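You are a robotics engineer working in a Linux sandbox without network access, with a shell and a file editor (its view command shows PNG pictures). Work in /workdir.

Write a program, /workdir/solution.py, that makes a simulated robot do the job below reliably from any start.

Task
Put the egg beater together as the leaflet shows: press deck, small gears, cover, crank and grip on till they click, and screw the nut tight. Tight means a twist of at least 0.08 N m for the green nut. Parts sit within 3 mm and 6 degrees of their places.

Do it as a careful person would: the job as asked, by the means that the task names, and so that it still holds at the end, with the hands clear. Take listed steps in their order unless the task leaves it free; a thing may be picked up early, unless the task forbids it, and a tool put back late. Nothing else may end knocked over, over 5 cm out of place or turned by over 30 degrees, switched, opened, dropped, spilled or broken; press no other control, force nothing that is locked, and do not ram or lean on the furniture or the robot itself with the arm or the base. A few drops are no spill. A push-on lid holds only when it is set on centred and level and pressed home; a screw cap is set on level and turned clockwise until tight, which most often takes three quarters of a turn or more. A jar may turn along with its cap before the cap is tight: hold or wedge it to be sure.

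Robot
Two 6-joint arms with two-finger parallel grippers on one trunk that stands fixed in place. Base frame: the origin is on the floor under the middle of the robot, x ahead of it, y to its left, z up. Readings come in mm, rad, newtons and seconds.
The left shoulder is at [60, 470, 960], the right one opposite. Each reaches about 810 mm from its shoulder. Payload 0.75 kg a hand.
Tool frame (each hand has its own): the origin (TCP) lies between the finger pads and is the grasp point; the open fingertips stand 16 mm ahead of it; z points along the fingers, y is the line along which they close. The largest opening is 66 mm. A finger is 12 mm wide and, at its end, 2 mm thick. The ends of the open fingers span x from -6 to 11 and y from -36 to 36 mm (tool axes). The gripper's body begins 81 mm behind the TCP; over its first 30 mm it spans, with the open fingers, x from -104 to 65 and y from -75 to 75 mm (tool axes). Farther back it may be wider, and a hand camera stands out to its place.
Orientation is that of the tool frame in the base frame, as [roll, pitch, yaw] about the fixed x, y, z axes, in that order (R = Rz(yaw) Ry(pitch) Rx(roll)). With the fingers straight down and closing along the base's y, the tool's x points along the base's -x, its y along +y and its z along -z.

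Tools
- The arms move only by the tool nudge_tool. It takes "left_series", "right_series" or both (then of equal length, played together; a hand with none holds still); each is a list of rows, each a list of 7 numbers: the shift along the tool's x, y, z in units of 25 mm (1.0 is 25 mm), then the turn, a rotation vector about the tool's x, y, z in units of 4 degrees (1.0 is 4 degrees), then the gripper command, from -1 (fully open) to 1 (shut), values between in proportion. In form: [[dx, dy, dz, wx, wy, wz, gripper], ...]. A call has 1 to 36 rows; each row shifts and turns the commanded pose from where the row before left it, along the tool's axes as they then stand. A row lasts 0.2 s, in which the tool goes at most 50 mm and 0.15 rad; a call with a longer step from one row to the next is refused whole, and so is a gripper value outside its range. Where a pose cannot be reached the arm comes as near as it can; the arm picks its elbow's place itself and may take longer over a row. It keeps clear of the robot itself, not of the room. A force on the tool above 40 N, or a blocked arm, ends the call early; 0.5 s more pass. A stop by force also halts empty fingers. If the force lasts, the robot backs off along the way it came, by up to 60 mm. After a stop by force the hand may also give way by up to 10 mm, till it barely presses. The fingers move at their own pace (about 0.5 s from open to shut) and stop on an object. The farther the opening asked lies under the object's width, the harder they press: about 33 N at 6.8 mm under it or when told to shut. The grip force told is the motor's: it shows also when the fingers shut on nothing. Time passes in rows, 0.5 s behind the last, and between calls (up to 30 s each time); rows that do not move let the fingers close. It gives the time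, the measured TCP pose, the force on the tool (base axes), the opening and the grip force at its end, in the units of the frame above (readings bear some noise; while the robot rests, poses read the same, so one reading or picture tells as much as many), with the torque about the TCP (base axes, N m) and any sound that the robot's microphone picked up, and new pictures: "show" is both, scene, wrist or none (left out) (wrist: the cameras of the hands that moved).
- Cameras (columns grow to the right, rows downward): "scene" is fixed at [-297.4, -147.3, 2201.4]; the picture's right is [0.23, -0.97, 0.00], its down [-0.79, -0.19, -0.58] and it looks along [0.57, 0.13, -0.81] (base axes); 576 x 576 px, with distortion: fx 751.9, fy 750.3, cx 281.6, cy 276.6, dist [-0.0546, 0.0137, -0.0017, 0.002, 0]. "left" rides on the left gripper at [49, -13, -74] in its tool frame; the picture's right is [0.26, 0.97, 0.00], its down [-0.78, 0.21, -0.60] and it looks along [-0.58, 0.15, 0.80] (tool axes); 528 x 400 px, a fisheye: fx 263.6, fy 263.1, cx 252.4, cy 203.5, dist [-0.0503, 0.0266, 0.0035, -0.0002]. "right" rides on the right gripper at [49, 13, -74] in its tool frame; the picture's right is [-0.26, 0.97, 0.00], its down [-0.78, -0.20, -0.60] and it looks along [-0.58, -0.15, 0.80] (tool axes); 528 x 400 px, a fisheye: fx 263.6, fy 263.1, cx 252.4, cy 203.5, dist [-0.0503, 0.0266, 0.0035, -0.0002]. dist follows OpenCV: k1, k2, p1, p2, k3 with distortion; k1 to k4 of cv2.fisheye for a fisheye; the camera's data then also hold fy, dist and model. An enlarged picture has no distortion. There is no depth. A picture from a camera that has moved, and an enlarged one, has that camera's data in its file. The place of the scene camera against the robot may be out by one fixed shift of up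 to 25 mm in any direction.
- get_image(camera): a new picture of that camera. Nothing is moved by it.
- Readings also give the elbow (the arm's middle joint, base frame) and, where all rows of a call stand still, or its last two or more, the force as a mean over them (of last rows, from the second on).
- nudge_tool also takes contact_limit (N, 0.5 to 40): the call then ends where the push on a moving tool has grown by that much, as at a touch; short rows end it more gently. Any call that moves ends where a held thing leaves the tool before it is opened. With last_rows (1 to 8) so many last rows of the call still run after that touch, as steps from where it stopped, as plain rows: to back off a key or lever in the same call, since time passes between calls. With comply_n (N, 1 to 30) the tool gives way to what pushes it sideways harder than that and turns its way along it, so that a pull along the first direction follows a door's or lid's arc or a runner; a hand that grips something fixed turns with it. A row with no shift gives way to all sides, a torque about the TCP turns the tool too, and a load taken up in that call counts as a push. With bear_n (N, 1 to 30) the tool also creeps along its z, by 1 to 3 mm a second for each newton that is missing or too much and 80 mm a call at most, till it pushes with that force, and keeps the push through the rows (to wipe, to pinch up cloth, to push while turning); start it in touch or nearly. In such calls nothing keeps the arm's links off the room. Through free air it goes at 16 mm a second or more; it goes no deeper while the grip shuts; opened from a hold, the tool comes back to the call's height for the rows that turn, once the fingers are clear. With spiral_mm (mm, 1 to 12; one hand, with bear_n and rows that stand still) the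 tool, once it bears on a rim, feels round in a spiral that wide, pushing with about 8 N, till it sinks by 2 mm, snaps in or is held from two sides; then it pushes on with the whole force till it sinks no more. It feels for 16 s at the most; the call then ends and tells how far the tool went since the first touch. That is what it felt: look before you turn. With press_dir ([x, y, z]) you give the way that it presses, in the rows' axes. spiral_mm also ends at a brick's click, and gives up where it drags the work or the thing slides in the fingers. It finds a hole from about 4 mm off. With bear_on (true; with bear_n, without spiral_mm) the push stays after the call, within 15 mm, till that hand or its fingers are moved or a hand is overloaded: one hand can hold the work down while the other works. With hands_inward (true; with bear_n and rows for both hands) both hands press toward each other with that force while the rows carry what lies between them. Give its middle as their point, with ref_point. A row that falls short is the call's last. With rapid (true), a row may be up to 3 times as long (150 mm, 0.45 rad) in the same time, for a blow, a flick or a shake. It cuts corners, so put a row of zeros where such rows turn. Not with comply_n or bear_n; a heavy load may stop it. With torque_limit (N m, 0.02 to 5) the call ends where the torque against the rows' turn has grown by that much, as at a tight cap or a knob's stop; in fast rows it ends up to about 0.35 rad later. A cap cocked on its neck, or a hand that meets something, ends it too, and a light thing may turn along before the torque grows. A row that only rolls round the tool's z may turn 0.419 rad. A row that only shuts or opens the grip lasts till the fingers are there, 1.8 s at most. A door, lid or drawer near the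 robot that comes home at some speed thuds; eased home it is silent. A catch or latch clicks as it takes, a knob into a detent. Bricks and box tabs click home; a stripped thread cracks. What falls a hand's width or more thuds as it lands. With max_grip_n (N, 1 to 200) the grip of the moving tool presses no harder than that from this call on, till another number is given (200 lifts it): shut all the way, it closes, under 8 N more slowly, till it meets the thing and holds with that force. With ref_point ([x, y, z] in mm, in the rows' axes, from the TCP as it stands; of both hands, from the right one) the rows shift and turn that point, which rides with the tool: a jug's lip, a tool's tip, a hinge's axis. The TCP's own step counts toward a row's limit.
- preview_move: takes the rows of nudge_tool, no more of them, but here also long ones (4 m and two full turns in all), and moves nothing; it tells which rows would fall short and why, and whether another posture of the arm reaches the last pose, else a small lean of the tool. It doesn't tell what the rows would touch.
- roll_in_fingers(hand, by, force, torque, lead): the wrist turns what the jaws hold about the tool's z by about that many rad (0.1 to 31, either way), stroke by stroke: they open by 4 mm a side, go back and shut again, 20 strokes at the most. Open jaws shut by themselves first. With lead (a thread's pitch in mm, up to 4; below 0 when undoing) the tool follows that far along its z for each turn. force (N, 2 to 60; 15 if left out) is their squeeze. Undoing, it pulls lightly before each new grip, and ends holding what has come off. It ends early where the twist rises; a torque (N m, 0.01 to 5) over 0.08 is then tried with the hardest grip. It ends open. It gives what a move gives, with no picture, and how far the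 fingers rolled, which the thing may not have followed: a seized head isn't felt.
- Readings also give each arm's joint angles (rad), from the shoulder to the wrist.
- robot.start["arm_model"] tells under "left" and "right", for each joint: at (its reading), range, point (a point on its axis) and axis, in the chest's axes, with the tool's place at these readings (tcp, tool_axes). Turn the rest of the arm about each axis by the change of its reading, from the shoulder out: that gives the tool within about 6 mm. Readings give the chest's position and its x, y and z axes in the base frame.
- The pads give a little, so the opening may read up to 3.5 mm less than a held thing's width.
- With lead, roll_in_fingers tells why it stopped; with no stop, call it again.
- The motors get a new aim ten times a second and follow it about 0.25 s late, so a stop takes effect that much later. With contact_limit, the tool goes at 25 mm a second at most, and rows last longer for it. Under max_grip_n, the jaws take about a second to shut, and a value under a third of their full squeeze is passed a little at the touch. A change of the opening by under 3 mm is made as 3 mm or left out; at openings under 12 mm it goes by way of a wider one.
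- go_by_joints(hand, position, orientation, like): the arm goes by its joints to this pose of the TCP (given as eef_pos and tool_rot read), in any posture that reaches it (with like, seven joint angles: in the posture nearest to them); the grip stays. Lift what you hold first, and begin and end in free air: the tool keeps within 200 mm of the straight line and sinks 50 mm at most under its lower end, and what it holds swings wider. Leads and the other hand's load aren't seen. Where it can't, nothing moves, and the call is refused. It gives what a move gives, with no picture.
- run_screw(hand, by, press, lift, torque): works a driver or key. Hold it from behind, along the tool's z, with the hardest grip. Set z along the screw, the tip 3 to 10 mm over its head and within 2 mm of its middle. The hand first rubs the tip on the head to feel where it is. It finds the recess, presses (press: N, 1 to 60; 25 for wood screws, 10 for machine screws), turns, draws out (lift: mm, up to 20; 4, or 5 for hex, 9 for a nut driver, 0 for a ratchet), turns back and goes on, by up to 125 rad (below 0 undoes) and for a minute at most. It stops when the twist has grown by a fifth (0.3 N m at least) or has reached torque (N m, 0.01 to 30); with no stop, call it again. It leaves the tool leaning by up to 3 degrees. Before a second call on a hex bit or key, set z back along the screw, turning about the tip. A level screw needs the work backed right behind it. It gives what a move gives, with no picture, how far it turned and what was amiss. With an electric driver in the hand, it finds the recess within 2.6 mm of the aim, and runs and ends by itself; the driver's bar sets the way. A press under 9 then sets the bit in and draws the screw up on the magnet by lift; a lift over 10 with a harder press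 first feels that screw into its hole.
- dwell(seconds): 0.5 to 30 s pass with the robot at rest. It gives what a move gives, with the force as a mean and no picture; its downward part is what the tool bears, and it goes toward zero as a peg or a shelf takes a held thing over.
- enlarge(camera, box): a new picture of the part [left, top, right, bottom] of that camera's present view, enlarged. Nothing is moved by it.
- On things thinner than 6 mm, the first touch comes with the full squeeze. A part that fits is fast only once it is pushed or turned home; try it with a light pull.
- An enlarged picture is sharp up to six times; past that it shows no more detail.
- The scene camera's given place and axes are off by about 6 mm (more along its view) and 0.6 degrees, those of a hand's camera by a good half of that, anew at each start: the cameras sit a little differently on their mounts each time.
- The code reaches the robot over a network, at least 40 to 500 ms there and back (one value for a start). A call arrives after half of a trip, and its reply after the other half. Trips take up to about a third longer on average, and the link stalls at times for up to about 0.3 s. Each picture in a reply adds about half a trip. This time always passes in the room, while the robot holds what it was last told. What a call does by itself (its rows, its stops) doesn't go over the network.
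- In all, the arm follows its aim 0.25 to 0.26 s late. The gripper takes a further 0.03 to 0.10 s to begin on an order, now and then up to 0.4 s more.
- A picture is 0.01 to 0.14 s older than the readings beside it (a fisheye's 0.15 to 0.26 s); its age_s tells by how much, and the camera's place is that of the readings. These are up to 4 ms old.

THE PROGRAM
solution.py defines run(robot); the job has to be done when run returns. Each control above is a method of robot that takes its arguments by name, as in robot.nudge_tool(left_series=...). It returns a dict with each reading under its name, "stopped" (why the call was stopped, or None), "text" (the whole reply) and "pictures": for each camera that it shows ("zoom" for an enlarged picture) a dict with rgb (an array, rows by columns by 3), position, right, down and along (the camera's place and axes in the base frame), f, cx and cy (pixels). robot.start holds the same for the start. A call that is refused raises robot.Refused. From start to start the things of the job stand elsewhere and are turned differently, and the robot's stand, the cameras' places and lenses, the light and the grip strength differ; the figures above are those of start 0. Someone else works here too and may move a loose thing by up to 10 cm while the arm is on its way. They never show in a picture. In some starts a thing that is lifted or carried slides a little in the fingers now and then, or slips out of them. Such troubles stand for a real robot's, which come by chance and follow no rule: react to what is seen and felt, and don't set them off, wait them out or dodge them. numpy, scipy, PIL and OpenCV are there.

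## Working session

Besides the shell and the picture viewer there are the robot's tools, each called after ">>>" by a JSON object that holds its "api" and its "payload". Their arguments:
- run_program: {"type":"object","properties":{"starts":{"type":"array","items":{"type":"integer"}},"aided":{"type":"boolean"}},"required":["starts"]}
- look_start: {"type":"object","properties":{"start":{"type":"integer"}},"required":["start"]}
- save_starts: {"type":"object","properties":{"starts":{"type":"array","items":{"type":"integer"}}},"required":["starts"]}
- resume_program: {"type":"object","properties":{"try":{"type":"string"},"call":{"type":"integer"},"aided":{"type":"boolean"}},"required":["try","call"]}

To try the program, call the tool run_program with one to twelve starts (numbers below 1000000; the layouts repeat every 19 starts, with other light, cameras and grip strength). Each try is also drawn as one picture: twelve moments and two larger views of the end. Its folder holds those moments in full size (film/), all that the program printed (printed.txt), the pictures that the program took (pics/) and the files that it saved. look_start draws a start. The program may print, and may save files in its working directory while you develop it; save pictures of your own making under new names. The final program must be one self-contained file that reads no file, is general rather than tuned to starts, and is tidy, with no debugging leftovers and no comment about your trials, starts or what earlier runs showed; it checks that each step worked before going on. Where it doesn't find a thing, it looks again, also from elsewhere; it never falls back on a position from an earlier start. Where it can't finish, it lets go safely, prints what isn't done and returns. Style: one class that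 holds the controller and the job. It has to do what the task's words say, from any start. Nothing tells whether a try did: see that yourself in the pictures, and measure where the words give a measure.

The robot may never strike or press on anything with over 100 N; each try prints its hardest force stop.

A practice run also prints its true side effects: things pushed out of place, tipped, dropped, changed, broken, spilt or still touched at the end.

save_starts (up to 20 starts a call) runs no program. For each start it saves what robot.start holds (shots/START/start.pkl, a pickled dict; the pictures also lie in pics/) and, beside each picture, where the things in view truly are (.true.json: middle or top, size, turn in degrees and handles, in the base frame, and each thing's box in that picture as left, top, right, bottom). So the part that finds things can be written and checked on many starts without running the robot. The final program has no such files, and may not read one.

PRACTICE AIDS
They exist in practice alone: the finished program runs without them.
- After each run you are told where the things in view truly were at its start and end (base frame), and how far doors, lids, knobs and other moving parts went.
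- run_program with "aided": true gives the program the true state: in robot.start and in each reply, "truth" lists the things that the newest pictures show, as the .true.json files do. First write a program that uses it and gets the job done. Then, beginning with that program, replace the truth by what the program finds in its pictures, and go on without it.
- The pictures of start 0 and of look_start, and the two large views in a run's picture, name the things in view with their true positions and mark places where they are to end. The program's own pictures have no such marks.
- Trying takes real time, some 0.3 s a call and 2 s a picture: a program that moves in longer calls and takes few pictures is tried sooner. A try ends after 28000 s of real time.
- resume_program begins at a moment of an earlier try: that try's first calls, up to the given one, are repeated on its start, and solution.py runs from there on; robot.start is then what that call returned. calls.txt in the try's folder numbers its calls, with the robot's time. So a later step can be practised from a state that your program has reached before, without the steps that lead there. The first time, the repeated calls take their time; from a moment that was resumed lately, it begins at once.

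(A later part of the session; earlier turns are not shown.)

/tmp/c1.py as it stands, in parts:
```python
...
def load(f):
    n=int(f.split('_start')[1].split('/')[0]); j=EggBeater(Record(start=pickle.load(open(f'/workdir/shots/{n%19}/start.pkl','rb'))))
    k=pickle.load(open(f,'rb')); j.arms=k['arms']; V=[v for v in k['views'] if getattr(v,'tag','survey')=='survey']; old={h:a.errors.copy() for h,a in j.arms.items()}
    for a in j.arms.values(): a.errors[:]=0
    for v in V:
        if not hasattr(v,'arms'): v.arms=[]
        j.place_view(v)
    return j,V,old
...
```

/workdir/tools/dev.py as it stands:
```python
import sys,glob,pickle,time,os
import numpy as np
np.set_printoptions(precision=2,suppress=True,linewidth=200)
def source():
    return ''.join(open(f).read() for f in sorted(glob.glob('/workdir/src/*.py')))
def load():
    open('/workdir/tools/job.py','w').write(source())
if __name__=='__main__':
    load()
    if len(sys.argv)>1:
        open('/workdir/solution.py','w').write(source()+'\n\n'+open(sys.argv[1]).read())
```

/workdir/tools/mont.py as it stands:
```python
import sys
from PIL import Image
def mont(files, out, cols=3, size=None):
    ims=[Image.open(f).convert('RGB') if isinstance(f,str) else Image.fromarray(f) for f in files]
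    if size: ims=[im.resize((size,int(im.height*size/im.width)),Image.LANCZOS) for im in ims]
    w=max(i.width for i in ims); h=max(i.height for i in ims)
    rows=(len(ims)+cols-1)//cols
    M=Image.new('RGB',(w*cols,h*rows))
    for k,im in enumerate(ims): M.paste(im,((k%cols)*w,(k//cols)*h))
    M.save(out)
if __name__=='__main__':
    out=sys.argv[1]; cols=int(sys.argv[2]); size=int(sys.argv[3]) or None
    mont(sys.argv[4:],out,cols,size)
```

```bash
cd /workdir; awk '/^STROKE/{n++} n==7||n==8||n==10' runs/023_start21/log.txt | grep -E '^STROKE|tw[0-9]' | cut -c1-130; echo; awk '/^STROKE/{n++} n==10||n==15' runs/023_start29/log.txt | grep -E '^STROKE|tw[0-9]' | cut -c1-130
```

```text
STROKE [902] t 1404 height 2.43 at 522.4 69.3 TRUE went 120 total 701 z 1049 jar 532 70 yaw -104 tilt 0 crank -98
    tw908 w 24.4 Tz 0.16 F 9 -6 18 miss -0.1 0.4 0.4 | 0.4 -0.2 0.2 trim 0.5 0.4 | 1.7 -1.0
    tw909 w 24.4 Tz 0.16 F 10 -11 15 miss 0.7 -0.2 0.4 | 0.0 -0.2 -0.3 trim 2.6 -0.0 | 2.6 -1.7
    tw910 w 24.4 Tz 0.13 F 6 -6 13 miss 0.0 -0.5 0.6 | -0.3 -0.2 -1.0 trim 3.9 -1.1 | 2.8 -2.0
    tw911 w 24.4 Tz 0.15 F 3 -2 11 miss -0.4 -0.9 0.5 | -0.5 0.0 -1.4 trim 4.5 -3.1 | 2.4 -2.1
    tw912 w 24.4 Tz 0.18 F -1 0 10 miss -0.7 -1.0 0.6 | -0.5 -0.0 -1.6 trim 3.7 -5.5 | 1.4 -1.9
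    tw913 w 24.4 Tz 0.14 F 0 2 10 miss -1.2 -1.5 0.4 | -0.2 0.4 -1.4 trim 0.9 -8.6 | 0.1 -1.2
    tw914 w 24.4 Tz 0.06 F 3 4 10 miss -1.6 -1.8 0.6 | 0.1 0.2 -0.9 trim -3.0 -12.9 | -1.3 -0.2
    tw915 w 24.4 Tz 0.15 F -2 10 12 miss -1.4 -0.6 0.6 | 0.6 0.2 -1.0 trim -9.3 -14.0 | -1.6 1.0
    tw916 w 24.4 Tz 0.17 F 1 8 14 miss -0.0 -0.2 0.3 | 0.2 -0.1 -1.3 trim -14.2 -16.7 | -1.7 1.8
    tw917 w 24.4 Tz 0.17 F 4 8 14 miss 2.1 0.5 -0.5 | 0.3 -0.0 -1.8 trim -17.6 -20.2 | -1.9 2.6
    tw918 w 24.4 Tz 0.18 F 2 9 16 miss 3.1 2.3 -0.9 | -0.0 -0.2 -2.0 trim -19.3 -22.2 | -2.0 3.4
    tw919 w 24.4 Tz 0.16 F 2 8 17 miss 2.3 2.4 -0.7 | -0.3 -0.7 -2.1 trim -19.7 -22.6 | -2.1 3.6
    tw920 w 24.4 Tz 0.21 F 0 8 17 miss 0.8 1.0 0.2 | -0.1 -0.7 -2.7 trim -19.5 -21.8 | -2.1 3.7
STROKE [924] t 1439 height 2.44 at 521.6 68.4 TRUE went 120 total 821 z 1049 jar 531 69 yaw -104 tilt 0 crank -97
    tw927 w 24.6 Tz 0.19 F 10 -6 18 miss 0.3 0.3 0.3 | 0.4 -0.5 0.1 trim 0.5 0.4 | 1.8 -1.1
    tw928 w 24.6 Tz 0.17 F 10 -9 14 miss 0.3 -0.3 0.4 | 0.1 -0.2 -0.7 trim 2.6 -0.0 | 2.7 -1.8
    tw929 w 24.6 Tz 0.18 F 6 -7 13 miss 0.3 -0.8 0.7 | -0.4 -0.1 -1.1 trim 3.9 -1.3 | 2.8 -2.1
    tw930 w 24.6 Tz 0.13 F 2 -2 11 miss -0.2 -1.0 0.8 | -0.4 0.3 -1.4 trim 4.5 -3.6 | 2.3 -2.2
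    tw931 w 24.6 Tz 0.16 F -3 1 10 miss -1.5 -0.4 0.3 | -0.5 0.3 -1.3 trim 3.3 -6.0 | 1.2 -1.9
    tw932 w 24.4 Tz 0.12 F -0 2 10 miss -1.4 -0.7 0.4 | -0.2 0.2 -1.3 trim -0.1 -9.2 | -0.1 -1.2
    tw933 w 24.4 Tz 0.06 F 3 3 11 miss -1.5 -0.6 0.2 | -0.0 0.2 -0.8 trim -4.4 -13.7 | -1.5 -0.3
    tw934 w 24.4 Tz 0.03 F 2 5 1 miss 7.2 3.9 -2.4 | -0.4 0.4 0.8 trim -7.9 -13.4 | -1.8 1.1
    tw935 w 24.4 Tz 0.18 F 4 4 13 miss 0.7 4.1 0.8 | 0.5 -0.5 -0.9 trim -12.7 -14.5 | -1.9 1.7
    tw936 w 24.4 Tz 0.23 F 4 2 13 miss 2.0 4.5 0.4 | 0.6 -0.1 -0.7 trim -15.4 -16.4 | -2.0 2.5
    tw937 w 24.4 Tz 0.23 F 5 2 15 miss 2.7 4.8 0.3 | 0.2 -0.4 -0.8 trim -16.1 -16.5 | -2.0 3.2
    tw938 w 24.4 Tz 0.21 F 4 0 17 miss 3.5 4.3 -0.2 | 0.2 -0.1 -0.9 trim -15.3 -15.3 | -2.1 3.5
    tw939 w 24.4 Tz 0.25 F 1 0 18 miss 3.9 4.5 -0.5 | 0.6 -0.0 -0.7 trim -13.6 -12.9 | -2.0 3.5
STROKE [963] t 1505 height 2.13 at 517.8 59.6 TRUE went 120 total 1049 z 1048 jar 526 59 yaw -114 tilt 0 crank -101
    tw967 w 24.6 Tz 0.16 F 8 -5 18 miss -0.1 0.6 0.4 | 0.1 -0.5 0.3 trim 0.5 0.5 | 1.8 -1.2
    tw968 w 24.6 Tz 0.12 F 7 -8 14 miss 0.2 0.1 0.3 | -0.2 -0.4 -0.2 trim 2.6 0.2 | 2.7 -2.0
    tw969 w 24.6 Tz 0.13 F 5 -6 13 miss 0.0 0.0 0.5 | -0.5 0.1 -0.6 trim 3.9 -0.8 | 2.7 -2.4
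    tw970 w 24.6 Tz 0.14 F 0 -2 12 miss -0.3 0.2 0.6 | -0.4 0.3 -1.0 trim 4.5 -2.6 | 2.0 -2.4
    tw971 w 24.6 Tz 0.17 F -1 0 10 miss -0.3 0.3 0.8 | 0.1 0.3 -1.0 trim 3.2 -4.4 | 1.0 -1.9
    tw972 w 24.6 Tz 0.06 F 1 -0 10 miss -0.6 0.2 0.6 | 0.3 -0.0 -1.2 trim -0.2 -6.7 | -0.3 -1.2
    tw973 w 24.6 Tz 0.02 F 4 -1 10 miss -0.4 0.2 0.6 | 0.6 0.2 -0.6 trim -4.3 -10.3 | -1.5 -0.2
    tw974 w 24.6 Tz 0.06 F 0 0 2 miss 6.1 0.8 -1.4 | -0.2 -0.1 0.7 trim -5.4 -8.5 | -1.7 1.1
    tw975 w 24.6 Tz 0.12 F 1 -2 12 miss 5.8 7.0 1.1 | 0.6 -0.6 0.6 trim -6.9 -5.9 | -1.5 1.5
    tw976 w 24.6 Tz 0.17 F 1 -3 14 miss 6.6 6.0 0.8 | 0.4 -0.7 0.6 trim -5.3 -4.3 | -1.4 2.2
    tw977 w 24.6 Tz 0.19 F -1 -7 14 miss 6.1 5.8 0.9 | 0.1 -0.8 1.2 trim -1.8 -0.8 | -1.5 2.4
    tw978 w 24.6 Tz 0.19 F -4 -8 15 miss 5.9 5.2 0.9 | 0.1 -0.7 1.5 trim 3.5 3.9 | -1.5 2.3
    tw979 w 24.4 Tz 0.20 F -10 -7 15 miss 4.4 3.9 0.1 | 0.0 -0.6 2.1 trim 9.0 9.2 | -1.3 2.0

STROKE [698] t 1043 height 1.78 at 457.8 67.7 TRUE went 123 total 1071 z 1048 jar 466 68 yaw -79 tilt 0 crank -84
    tw703 w 24.4 Tz -0.13 F 4 4 9 miss 1.1 0.2 0.5 | 0.3 -0.7 -0.1 trim 0.8 0.0 | 1.2 -1.0
    tw704 w 24.4 Tz 0.13 F 9 -10 15 miss 0.8 0.1 0.7 | 0.1 -0.1 -0.6 trim 3.6 -0.6 | 2.0 -1.6
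    tw705 w 24.4 Tz 0.13 F 6 -7 14 miss 0.6 -0.1 0.6 | -0.3 -0.0 -0.8 trim 5.0 -1.1 | 2.0 -1.9
    tw706 w 24.4 Tz 0.14 F 3 -5 14 miss 0.5 -0.1 0.8 | -0.5 0.0 -0.8 trim 5.8 -2.3 | 1.5 -1.9
    tw707 w 24.4 Tz 0.13 F -0 -2 13 miss 0.2 -0.3 0.8 | -0.4 0.3 -0.7 trim 6.3 -3.8 | 0.6 -1.8
    tw708 w 24.4 Tz 0.08 F -2 0 13 miss -0.6 -0.4 0.8 | -0.1 0.6 -0.4 trim 6.0 -6.2 | -0.3 -1.3
    tw709 w 24.4 Tz -0.00 F -2 4 11 miss -1.3 -0.0 0.7 | 0.2 0.5 -0.3 trim 3.8 -8.8 | -1.2 -0.6
    tw710 w 24.4 Tz 0.06 F -8 11 11 miss -1.2 0.3 1.0 | 0.4 0.3 -0.1 trim -2.1 -9.3 | -1.7 0.5
    tw711 w 24.4 Tz 0.10 F -6 10 11 miss -0.8 -0.5 1.4 | 0.4 -0.0 -0.5 trim -7.3 -11.7 | -2.0 1.4
    tw712 w 24.4 Tz 0.13 F -2 9 12 miss -0.7 -0.8 1.4 | 0.5 -0.1 -1.2 trim -12.3 -14.9 | -2.1 2.2
    tw713 w 24.4 Tz 0.12 F 0 9 13 miss -0.6 -0.4 1.4 | 0.2 -0.2 -1.7 trim -17.2 -18.0 | -2.2 2.9
    tw714 w 24.4 Tz 0.14 F 3 8 15 miss 0.3 0.1 0.8 | 0.2 -0.1 -2.1 trim -21.7 -20.5 | -2.3 3.5
    tw715 w 24.4 Tz 0.19 F 3 8 15 miss 1.2 1.0 0.4 | 0.3 -0.0 -2.4 trim -23.1 -21.1 | -2.1 3.8
STROKE [840] t 1290 height 0.18 at 449.4 61.4 TRUE went 120 total 1672 z 1046 jar 458 62 yaw -80 tilt 0 crank -89
    tw844 w 24.4 Tz 0.11 F 8 -5 15 miss 0.4 0.0 0.0 | 0.2 -0.2 -0.2 trim 0.8 0.1 | 1.2 -1.0
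    tw846 w 24.4 Tz 0.13 F 7 -8 15 miss 0.5 -0.3 0.3 | -0.2 -0.1 -0.8 trim 4.0 -0.5 | 2.0 -1.7
    tw848 w 24.4 Tz 0.19 F 4 -5 12 miss 0.5 -0.3 0.1 | -0.4 0.0 -1.0 trim 5.9 -1.2 | 1.8 -2.0
    tw850 w 24.4 Tz 0.16 F -1 -1 13 miss 0.1 -0.4 0.1 | -0.5 -0.1 -0.7 trim 6.7 -2.7 | 1.0 -2.0
    tw852 w 24.4 Tz 0.12 F -2 0 12 miss -1.2 0.4 -0.2 | 0.1 0.6 -0.8 trim 6.6 -4.4 | 0.1 -1.7
    tw854 w 24.4 Tz 0.06 F -1 1 12 miss -1.5 0.8 -0.0 | 0.2 0.2 -0.5 trim 3.7 -6.5 | -0.7 -1.0
    tw856 w 24.4 Tz 0.02 F 2 1 12 miss -0.8 -0.1 0.4 | 0.3 -0.1 -0.5 trim -0.8 -9.2 | -1.3 -0.3
    tw858 w 24.4 Tz 0.00 F -0 3 -2 miss 3.5 0.0 -1.1 | -0.1 0.1 0.2 trim -5.6 -10.5 | -1.8 0.9
    tw860 w 24.4 Tz 0.11 F 0 5 11 miss 0.8 3.3 1.0 | 0.6 -0.3 -0.3 trim -11.6 -11.0 | -1.7 1.7
    tw862 w 24.4 Tz 0.16 F 4 2 13 miss 2.4 2.9 0.5 | 0.5 -0.0 -0.4 trim -16.6 -12.5 | -1.6 2.4
    tw864 w 24.4 Tz 0.17 F 4 1 13 miss 4.6 2.9 -0.0 | 0.5 -0.1 -0.6 trim -18.8 -13.3 | -1.6 3.3
    tw866 w 24.4 Tz 0.18 F 3 0 14 miss 5.3 3.7 0.2 | 0.3 -0.5 -0.6 trim -17.9 -12.7 | -1.7 3.8
    tw868 w 24.4 Tz 0.23 F 1 -2 15 miss 4.6 3.9 0.8 | 0.3 -0.9 -0.7 trim -14.5 -10.4 | -1.5 3.5
```

```bash
cd /workdir; sed -n 1,175p src/a_shapes.py
```

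```text
def circle(x, y, radius, z):
    """The corners of a level circle; the radius may be a function of the angle."""
    angles = np.linspace(0, 2 * np.pi, 193)
    radii = radius(angles) if callable(radius) else radius
    return np.c_[x + radii * np.cos(angles), y + radii * np.sin(angles), z + 0 * angles]


def teeth(count):
    """The edges of a gear's teeth."""
    pitch = 0.625 * count
    tooth = np.array([[pitch - 1.55, -1.15, 8], [pitch + 1.25, -0.42, 8], [pitch + 1.25, 0.42, 8],
                      [pitch - 1.55, 1.15, 8]])
    edges = [tooth, (tooth - 8 * UP)[1:3], [tooth[1], tooth[1] - 8 * UP], [tooth[2], tooth[2] - 8 * UP]]
    return [edge @ turn([0, 0, 2 * np.pi * k / count]) for k in range(count) for edge in edges]


def shape(lathes, edges=(), blocks=(), bulk=(), period=0.0, wires=()):
    """A part's form, with its origin in the middle of its foot.

    lathes: (x, [(radius, z), ...]), turned solids that show edges and hide things.
    edges: further edges, each as a chain of corners.
    blocks: (x, radius, low z, high z), further cylinders that hide things.
    bulk: further such cylinders, which are only in the hands' way.
    period: the turn after which the part looks the same; 0 if it is round.
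    wires: the middle lines of thin wires, each as a chain of corners.
    """
    edges, blocks, cones = list(edges), list(blocks), []
    for x, profile in lathes:
        edges += [circle(x, 0, radius, z) for radius, z in profile]
        for (r0, z0), (r1, z1) in zip(profile, profile[1:]):
            if z1 > z0:
                cones.append((x, r0, z0, r1, z1))
                blocks.append((x, min(r0, r1), z0, z1))
    points, tangents = map(np.concatenate, zip(*[along(edge) for edge in edges]))
    return Record(points=points, tangents=tangents, cones=cones, blocks=blocks, bulk=blocks + list(bulk),
                  wires=[along(wire, 1.0) for wire in wires], period=period,
                  middle=np.array([19 * (period > 4), 0, points[:, 2].max() / 2]))


def along(corners, gap=0.5):
    """Evenly spaced points on a chain of corners, and its direction there."""
    corners = np.asarray(corners, float)
    steps = np.diff(corners, axis=0)
    ends = np.cumsum(np.linalg.norm(steps, axis=1))
    count = max(1, round(ends[-1] / gap))
    at = (np.arange(count) + 0.5) * ends[-1] / count
    piece = np.searchsorted(ends, at)
    tangents = unit(steps[piece])
    return corners[piece + 1] - tangents * (ends[piece] - at)[:, None], tangents


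def flutes(angles):
    return 12.75 + 0.45 * np.cos(12 * angles)


SIDES = (-30.0, 30.0)
WIRE = 0.85
LOOP = [(5.3, 13.3), (17.4, 17), (22.5, 28.7), (20.8, 51.5), (4.1, 72)]
SHAPES = {
    "jar": shape([(x, [(7.5, 4.3), (7.5, 7.3), (2, 7.3), (2, 21), (1.3, 23)]) for x in SIDES],
                 [circle(0, 0, radius, z) for radius, z in ((64, 0), (64, 4), (64, 92), (61, 92))],
                 bulk=[(0, 64, 0, 92)], period=np.pi),
    "rack": shape([], [[(-60, -26, 14), (60, -26, 14), (60, 26, 14), (-60, 26, 14), (-60, -26, 14)]],
                  bulk=[(x, 29, 0, 14) for x in (-42, -14, 14, 42)] + [(x, 3, 0, 30) for x in (-38, 38)],
                  period=np.pi),
    "whisk": shape([(0, [(6.5, 0), (6.5, 16), (3, 20.3), (3, 104.3), (1.1, 108)])],
                   bulk=[(0, 25, 12, 62), (0, 12, 62, 75)], period=np.pi / 3,
                   wires=[[radius * heading(k * np.pi / 3) + z * UP for radius, z in LOOP] for k in range(6)]),
    "deck": shape([(0, [(60, 0), (60, 8), (66, 8), (66, 13)]),
                   (0, [(5, 13), (5, 58.3), (4, 59.5), (3, 59.5), (3, 69.8), (1.7, 71.4)])],
                  [circle(x, 0, 3.65, 13) for x in SIDES] + [circle(0, 0, 43.4, 19.4), circle(0, 0, 46.4, 18)],
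                  bulk=[(0, 46.4, 13, 19.4)], period=np.pi),
    "drive": shape([(0, [(10, 8), (10, 33.5), (9.3, 34.2), (8, 34.2), (8, 45.2), (7.2, 46)])],
                   [circle(0, 0, 5.3, 46), *teeth(32)], [(0, 19.5, 0, 8)], [(0, 21, 0, 8)], np.pi / 16),
    "gear": shape([(0, [(7, 8), (7, 18)])], [circle(0, 0, 3.15, 18), *teeth(16)],
                  [(0, 9.5, 0, 8)], [(0, 11, 0, 8)], np.pi / 8),
    "cover": shape([(0, [(51, 0), (51, 23), (50, 24), (16, 24), (16, 32), (15, 33)])],
                   [circle(0, 0, 10.6, 33)]),
    "crank": shape([(0, [(14.1, 0), (14.1, 12)]), (50, [(3, 8), (3, 25.3), (2, 26.7)])],
                   [circle(0, 0, 8.2, 12)] + [[(14, y, z), (58, y, z)] for y in (-7, 7) for z in (0.5, 7.7)],
                   [(x, 6.9, 0, 7.6) for x in range(13, 55, 5)], [(53, 9.5, 0, 8)], 2 * np.pi),
    "grip": shape([(0, [(9.15, 0), (9.15, 20.5), (10.55, 24.5), (9.3, 28.5), (5, 30.5)])],
                  [circle(0, 0, 3.3, 0)], bulk=[(0, 10.6, 21, 29)]),
    "nut": shape([], [circle(0, 0, flutes, 0.8), circle(0, 0, flutes, 13), circle(0, 0, 10, 16)]
                 + [[13.2 * heading(k * np.pi / 6) + z * UP for z in (1, 13)] for k in range(12)],
                 [(0, 12.2, 0, 13), (0, 10, 13, 16)], [(0, 13.2, 0, 14)], np.pi / 6),
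}


def part(kind, place, axes=np.eye(3)):
    """A part at a pose, with the grasps tried on it; its edges count only from its floor up, a height over its foot."""
    return Record(kind=kind, place=np.array(place, float), axes=np.array(axes, float), floor=0.0, tried=[])


def is_lying(thing):
    return thing.axes[2, 2] < 0.7


def middle(thing):
    return thing.place + thing.axes @ SHAPES[thing.kind].middle


def outline(thing, eye, stride):
    """Points along a part's edges as seen from the eye, and their tangents."""
    model = SHAPES[thing.kind]
    eye = (eye - thing.place) @ thing.axes
    pieces = [(model.points, model.tangents)]
    for x, r0, z0, r1, z1 in model.cones:
        toward = eye - [x, 0, z0]
        cosine = (r0 + (r1 - r0) / (z1 - z0) * toward[2]) / np.hypot(*toward[:2])
        for side in (-1, 1) * (abs(cosine) < 0.9).item():
            out = heading(bearing(toward) + side * np.arccos(cosine))
            pieces.append(along([[x, 0, z0] + r0 * out, [x, 0, z1] + r1 * out]))
    for points, tangents in model.wires:
        out = WIRE * unit(np.cross(tangents, eye - points))
        pieces += [(points + out, tangents), (points - out, tangents)]
    points, tangents = (np.concatenate(piece)[::stride] for piece in zip(*pieces))
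    above = points[:, 2] >= thing.floor
    return thing.place + points[above] @ thing.axes.T, tangents[above] @ thing.axes.T


def hidden_by(thing, points, eye):
    """Which points a part hides from the eye."""
    start = (points - thing.place) @ thing.axes
    ray = (eye - points) @ thing.axes + 1e-9
    hidden = np.zeros(len(points), bool)
    for x, radius, low, high in SHAPES[thing.kind].blocks:
        ends = (np.array([[low + 0.03], [high - 0.03]]) - start[:, 2]) / ray[:, 2]
        first, last = np.maximum(ends.min(0), 0), np.minimum(ends.max(0), 1)
        flat = start[:, :2] - [x, 0]
        nearest = np.clip(-(flat * ray[:, :2]).sum(1) / (ray[:, :2] ** 2).sum(1), first, last)
        hidden |= (first < last) & (np.linalg.norm(flat + nearest[:, None] * ray[:, :2], axis=1)
                                    < radius - 0.05)
    return hidden


def distance_to(thing, points):
    """How far points are from a part; below 0 inside it."""
    local = (points - thing.place) @ thing.axes
    gaps = []
    for x, radius, low, high in SHAPES[thing.kind].bulk:
        aside = np.hypot(local[:, 0] - x, local[:, 1]) - radius
        if thing.kind == "jar":
            aside = np.maximum(aside, -3 - aside)
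        over = np.maximum(low - local[:, 2], local[:, 2] - high)
        gaps.append(np.where(np.minimum(aside, over) > 0, np.hypot(aside, over), np.maximum(aside, over)))
    return np.min(gaps, axis=0)


# The fingertip's lower corner, and one finger as half-spaces a x + b y + c z <= d with y from its
# inner face outward, both in the tool's axes.
TIP = np.array([8.5, 0.0, 15.5])
FINGER = np.array([[0, -1, 0, 0.5], [0, 0, 1, 17], [0, 0, -1, 75], [0, 1, 0.45, 10.7],
                   [1, 0, 0.28, 14], [-1, 0, 0.36, 10.5]])


def box(*sides, gap=12):
    """Points that fill a box."""
    return np.stack(np.meshgrid(*[np.linspace(low, high, 2 + int((high - low) / gap))
                                  for low, high in sides]), -1).reshape(-1, 3)


FINGER_POINTS = np.concatenate([
    box((-3.5 - 0.36 * back, 8.5 + 0.3 * back), (0, min(2.3 + 0.43 * back, 27)), (15.5 - back,) * 2,
        gap=4 + back / 8) for back in (0, 3, 6, 10, 14, 19, 24, 30, 37, 45, 53, 62, 75)])
BODY_POINTS = np.concatenate([box((40, 64), (-24, 24), (-90, -69)), box((-112, -55), (-24, 24), (-134, -95), gap=20),
                              box((-30, 28), (-72, 72), (-110, -70), gap=20),
                              box((-30, 30), (-30, 30), (-230, -130), gap=31)])


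def hand_points(opening):
    """Points that stand for a hand, in the tool's axes."""
    finger = FINGER_POINTS + [0, opening / 2, 0]
```

```bash
cd /workdir; ls -la --time-style=full-iso runs/023_start*/log.txt runs/023_start*/s000* | cut -c30-; cat > /tmp/t1.py <<'E'
import sys,pickle; sys.path.insert(0,'/workdir/tools')
from devjob import *
np.set_printoptions(precision=1,suppress=True,linewidth=200)
k=pickle.load(open(sys.argv[1]+'/kept.pkl','rb')); lo,hi=int(sys.argv[2]),int(sys.argv[3]); H=sys.argv[4]
for c,h,q,cmd,w in k['log']:
    if h==H and lo<=c<=hi: print(c,q/DEG,'q-cmd',(q-cmd)/DEG,'F',w[:3].round(0),(w[3:]*100).round(0))
E
python3 /tmp/t1.py runs/023_start21 772 797 left; python3 /tmp/t1.py runs/023_start21 900 946 left
```

```text
4 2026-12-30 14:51:52.336185115 +0000 runs/023_start21/log.txt
8 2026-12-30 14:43:22.124208028 +0000 runs/023_start23/log.txt
2 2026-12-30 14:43:36.968207362 +0000 runs/023_start25/log.txt
8 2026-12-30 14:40:50.248214849 +0000 runs/023_start29/log.txt
772 [41.2 15.  83.1 -3.9 19.8  6. ] q-cmd [ 0.2  0.2  0.4 -1.2  0.1  1. ] F [-0. -0.  1.] [ 7.  7. -1.]
774 [ 57.9  43.5  40.1 -60.3  80.1  82. ] q-cmd [-0.1  0.5  0.4  0.5  0.1  0. ] F [-5.  8. -3.] [-7.  2. -8.]
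776 [ 58.   43.5  39.9 -60.3  80.3  81.9] q-cmd [-0.2  2.9 -0.5  0.5  0.4 -0.6] F [ 1. -2. -2.] [-3. -6. -6.]
777 [ 58.2  43.5  41.  -60.4  79.8  82.6] q-cmd [-0.1  3.   0.3  0.3 -0.  -0.1] F [ 6. -6.  0.] [1. 0. 4.]
778 [ 58.1  43.3  39.8 -60.1  80.3  82.2] q-cmd [ 0.1  3.1  0.1  0.4  0.1 -0.1] F [ 0.  0. -2.] [ -1.  -7. -11.]
779 [ 58.1  43.   40.2 -60.1  80.2  81.9] q-cmd [ 0.1  2.8  0.5  0.4 -0.  -0.4] F [  6. -11.   1.] [20. 18.  6.]
780 [ 57.8  42.3  40.7 -58.1  79.6  81.9] q-cmd [-0.3 -0.8 -0.5 -3.1 -0.8 -0.1] F [12. -8. 20.] [ 18. -33.   2.]
781 [ 56.9  33.1  56.9 -57.9  67.2  82.8] q-cmd [-0.1  0.4 -1.1 -2.3 -0.1  0.4] F [ 10. -10.  15.] [  4. -21.   7.]
782 [ 55.3  26.8  67.7 -57.6  55.3  79.7] q-cmd [ 0.   0.3 -1.  -1.8 -0.   0.7] F [10. -9. 13.] [ -3. -16.   5.]
783 [ 52.8  22.1  75.7 -55.8  43.3  73.5] q-cmd [ 0.   0.3 -0.8 -1.1 -0.3  0.4] F [ 9. -9. 12.] [ -6. -24.   3.]
784 [ 49.7  18.8  80.9 -50.6  32.4  63.3] q-cmd [ 0.2  0.6 -1.  -0.6 -0.1  0.5] F [ 5. -6. 10.] [ -6. -11.   6.]
785 [ 46.   16.6  84.3 -36.5  22.8  43.4] q-cmd [ 0.2  0.6 -1.  -0.1 -0.1  0. ] F [ 7. -8.  9.] [  1. -10.   8.]
786 [41.8 15.5 85.9 -6.4 17.2  7. ] q-cmd [ 0.1  0.5 -0.6 -0.3 -0.8 -0.1] F [ 6. -6. 11.] [ 6. -7.  3.]
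787 [ 37.6  16.2  85.   27.5  20.7 -32.1] q-cmd [ 0.1 -2.2  0.1 -0.1 -0.9  0.2] F [-8.  7. 13.] [-10. -25.   8.]
788 [ 33.6  18.4  81.7  44.6  30.3 -54.2] q-cmd [-0.  -2.3  0.1  0.9 -0.7 -0.4] F [-8.  5. 14.] [-10. -19.   8.]
789 [ 30.3  22.   75.8  50.6  42.  -64.7] q-cmd [-0.  -2.3 -0.1  0.9 -0.4 -0.1] F [-9.  6. 15.] [-16. -13.   8.]
790 [ 27.7  26.9  68.1  53.5  53.8 -71. ] q-cmd [-0.1 -2.5  0.2  1.6 -0.6 -0.4] F [-8.  5. 14.] [-14. -13.   7.]
791 [ 25.8  33.6  56.7  54.   66.4 -73.3] q-cmd [-0.1 -2.4 -0.2  1.5 -0.2  0.1] F [-7.  5. 15.] [-19. -12.  12.]
792 [ 24.7  42.6  40.9  54.9  79.2 -73.2] q-cmd [-0.2 -2.6  0.2  1.7 -0.3 -0.2] F [-10.   8.  15.] [-24.  -4.   7.]
793 [ 24.6  42.8  40.7  55.3  79.6 -73.5] q-cmd [-0.1  1.9 -0.1  0.   0.5 -0.5] F [-1.  0.  0.] [-10. -12.   0.]
794 [ 24.6  42.8  40.7  55.1  79.5 -73.2] q-cmd [-0.1  1.9 -0.1 -0.2  0.4 -0.2] F [ 4. -2.  1.] [ -2.  11. -11.]
795 [ 58.   42.9  41.3 -60.3  79.7  82.5] q-cmd [-0.2  0.1  1.2  0.5 -0.4  0.2] F [-4.  8. -3.] [ -7.  -1. -13.]
797 [ 58.2  43.1  41.1 -60.4  79.9  82.5] q-cmd [-0.3  0.1  1.2  0.4 -0.5  0.3] F [-4. 10. -3.] [-11.  -2. -11.]
900 [ 25.   40.2  45.9  55.6  76.4 -73.4] q-cmd [-0.3  1.9  0.2 -0.3  0.3 -0.1] F [ 1. -0. -0.] [ 4. -1. -2.]
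901 [ 58.2  43.2  40.5 -60.6  79.9  82.7] q-cmd [-0.2  0.2  1.1  0.3 -0.3  0.3] F [-5. 10. -2.] [ -7.   0. -12.]
903 [ 58.5  43.1  41.4 -60.4  80.1  83.1] q-cmd [-0.3  2.9  0.3  0.  -0.4 -0.1] F [  6. -11.   1.] [ -3. -11. -13.]
904 [ 58.5  43.   40.6 -60.4  80.5  82.7] q-cmd [-0.2  2.8  0.7  0.   0.  -0. ] F [ 0.  1. -3.] [ -5. -10. -13.]
905 [ 58.4  43.2  41.4 -60.3  79.9  83.5] q-cmd [0.  0.3 0.5 0.1 0.  0.4] F [-0. -2.  2.] [11.  0. 14.]
906 [ 58.4  43.1  41.  -60.4  80.1  83. ] q-cmd [-0.3  2.9  1.   0.4 -0.2  0.2] F [ 3. -4. -0.] [-2.  3. -7.]
907 [ 58.4  43.   40.8 -60.1  80.2  82.8] q-cmd [-0.3  2.8  0.7  0.7 -0.1  0. ] F [ 0.  1. -0.] [  0. -17. -15.]
908 [ 58.3  42.7  41.2 -59.8  79.7  83. ] q-cmd [-0.5 -1.  -0.  -3.2 -1.1  0.6] F [ 9. -6. 18.] [  6. -33.   9.]
909 [ 57.4  34.   56.7 -59.5  67.5  82.9] q-cmd [-0.3  0.2 -0.6 -1.9 -0.5  0.7] F [ 10. -11.  15.] [ -8. -24.   6.]
910 [ 55.8  28.   67.  -59.   56.1  80.1] q-cmd [-0.2  0.3 -1.  -1.5  0.   0.6] F [ 6. -6. 13.] [-2. -9.  8.]
911 [ 53.4  23.1  75.  -57.4  44.6  74.9] q-cmd [-0.2  0.3 -0.7 -1.   0.4  0.6] F [ 3. -2. 11.] [ -9. -13.  14.]
912 [ 50.3  19.4  80.7 -52.3  33.3  65.6] q-cmd [-0.1  0.3 -0.6 -0.6  0.7  0.4] F [-1.  0. 10.] [ 2. -2. 18.]
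913 [ 46.5  16.7  85.  -40.2  22.1  48.5] q-cmd [-0.4  0.2 -0.2 -1.5  0.1  0.9] F [ 0.  2. 10.] [19.  2. 16.]
914 [42.  15.7 86.5 -6.9 15.9  9.9] q-cmd [-1.1  0.2 -0.2 -0.9 -0.5 -0.2] F [ 3.  4. 10.] [ 25. -12.  10.]
915 [ 37.9  16.3  85.8  29.6  19.1 -31.3] q-cmd [-1.4 -1.9  0.1 -0.  -1.5 -0.8] F [-2. 10. 12.] [  4. -33.  18.]
916 [ 34.4  18.1  82.7  45.4  28.7 -52. ] q-cmd [-1.7 -1.7 -0.5  0.1 -1.  -0.4] F [ 1.  8. 14.] [ -5. -31.  21.]
917 [ 31.4  20.9  78.5  52.5  39.  -63.4] q-cmd [-1.8 -2.2  0.   0.8 -1.6 -0.8] F [ 4.  8. 14.] [ -8. -41.  24.]
918 [ 29.   25.4  70.9  54.5  50.8 -69.1] q-cmd [-1.8 -2.4 -0.   0.8 -1.6 -0.7] F [ 2.  9. 16.] [ -9. -38.  23.]
919 [ 26.9  31.8  60.3  55.1  63.5 -71.9] q-cmd [-1.8 -2.3 -0.6  0.8 -1.1 -0.1] F [ 2.  8. 17.] [-10. -29.  19.]
920 [ 25.5  39.5  47.2  55.9  75.4 -73.4] q-cmd [-1.8 -2.7  0.2  1.3 -1.5 -0.4] F [ 0.  8. 17.] [-16. -19.  21.]
921 [ 25.4  39.8  46.6  55.8  75.9 -73.2] q-cmd [-0.2  1.9  0.1 -0.6  0.4  0.3] F [-1.  3. -0.] [-3. 10. -6.]
922 [ 25.5  39.8  46.5  55.7  75.9 -73.2] q-cmd [-0.1  1.9 -0.  -0.7  0.4  0.4] F [-1.  1. -0.] [ 2.  6. -7.]
923 [ 58.5  42.7  41.7 -60.4  79.7  83.1] q-cmd [-0.3 -0.1  1.6  0.4 -0.7  0.4] F [-5.  9. -2.] [ -6.   5. -10.]
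925 [ 58.6  42.8  41.6 -60.4  79.8  83.1] q-cmd [-0.3 -0.4  2.   0.4 -1.   0.5] F [-5.  9. -2.] [ -9.   2. -11.]
926 [ 58.6  43.4  40.6 -60.4  80.4  83. ] q-cmd [-0.2  0.1  1.1  0.4 -0.5  0.4] F [-6. 10. -0.] [-12.  -4. -12.]
927 [ 58.5  43.3  40.4 -59.8  80.4  82.8] q-cmd [-0.5 -1.1 -0.3 -2.9 -1.   0.4] F [10. -6. 18.] [ -2. -34.  11.]
928 [ 57.6  34.6  56.2 -59.8  68.   83.4] q-cmd [-0.3  0.2 -1.  -1.8 -0.3  0.7] F [10. -9. 14.] [-13. -18.   9.]
929 [ 56.1  28.2  67.1 -59.7  56.4  80.8] q-cmd [-0.2  0.2 -0.8 -1.6  0.1  0.9] F [ 6. -7. 13.] [-14.  -2.  13.]
930 [ 53.7  23.1  75.5 -58.7  44.4  76.3] q-cmd [-0.1 -0.  -0.3 -1.4  0.1  1.2] F [ 2. -2. 11.] [ 2. -6. 12.]
931 [ 50.5  19.5  81.  -53.6  32.7  66.6] q-cmd [-0.3  0.1 -0.5 -0.5  0.2  0.1] F [-3.  1. 10.] [ 8.  6. 16.]
932 [ 46.7  17.   84.9 -40.8  22.1  49.2] q-cmd [-0.5  0.2 -0.5 -0.3  0.2 -0.3] F [-0.  2. 10.] [  8. -13.  13.]
933 [42.4 15.9 86.5 -8.3 15.7 11.4] q-cmd [-1.2  0.2 -0.6 -0.4 -0.  -0.7] F [ 3.  3. 11.] [18. -8.  9.]
934 [ 38.9  15.7  86.1  29.2  19.7 -32.1] q-cmd [-1.   0.2  0.3 -0.5 -0.5 -1.4] F [2. 5. 1.] [ 14. -50.  10.]
935 [ 34.8  18.7  82.5  46.2  28.4 -52.4] q-cmd [-1.2 -1.8 -0.5 -0.5 -1.3  0.8] F [ 4.  4. 13.] [ -6. -26.  21.]
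936 [ 31.6  21.7  77.9  53.8  39.5 -65. ] q-cmd [-1.4 -1.9 -0.4  1.1 -1.5 -0.9] F [ 4.  2. 13.] [ -7. -34.  25.]
937 [ 29.   26.4  70.2  55.4  51.6 -70.2] q-cmd [-1.2 -2.  -0.6  1.1 -1.5 -0.5] F [ 5.  2. 15.] [-16. -40.  25.]
938 [ 27.1  32.1  60.6  56.3  63.5 -74.1] q-cmd [-1.  -2.3 -0.4  1.5 -1.6 -0.6] F [ 4.  0. 17.] [-17. -39.  23.]
939 [ 25.8  40.2  46.5  56.9  76.2 -75.3] q-cmd [-0.7 -2.3 -0.4  2.  -1.5 -0.8] F [ 1.  0. 18.] [-32. -29.  26.]
940 [ 25.7  40.5  45.9  56.8  76.9 -75.5] q-cmd [-0.1  1.5  0.4 -0.7  0.2  0.1] F [-8.  4. -8.] [-10.   0.  16.]
941 [ 25.7  40.5  45.9  57.2  76.8 -75.9] q-cmd [-0.2  1.5  0.4 -0.3  0.1 -0.3] F [ 4. -2.  1.] [ 6.  3. -4.]
942 [ 58.8  43.4  40.6 -60.4  80.5  82.9] q-cmd [-0.1 -0.   1.3  0.4 -0.6  0.4] F [-5.  8. -2.] [-10.  -1. -13.]
944 [ 58.8  45.2  37.4 -60.1  81.2  81.4] q-cmd [-0.1 -0.4  2.2  0.2 -0.9  0.5] F [-5. 10. -2.] [ -2.  -8. -10.]
945 [ 58.8  45.5  36.8 -60.1  81.5  81.4] q-cmd [-0.1 -0.3  1.9  0.6 -0.8  0.5] F [-6.  9. -3.] [ -7.  -2. -14.]
946 [ 58.8  46.2  35.7 -60.2  81.9  80.8] q-cmd [-0.   0.4  0.8  0.5 -0.4 -0.1] F [-0.  1.  1.] [ 5. 14.  0.]ls: cannot access 'runs/023_start*/s000*': No such file or directory
```

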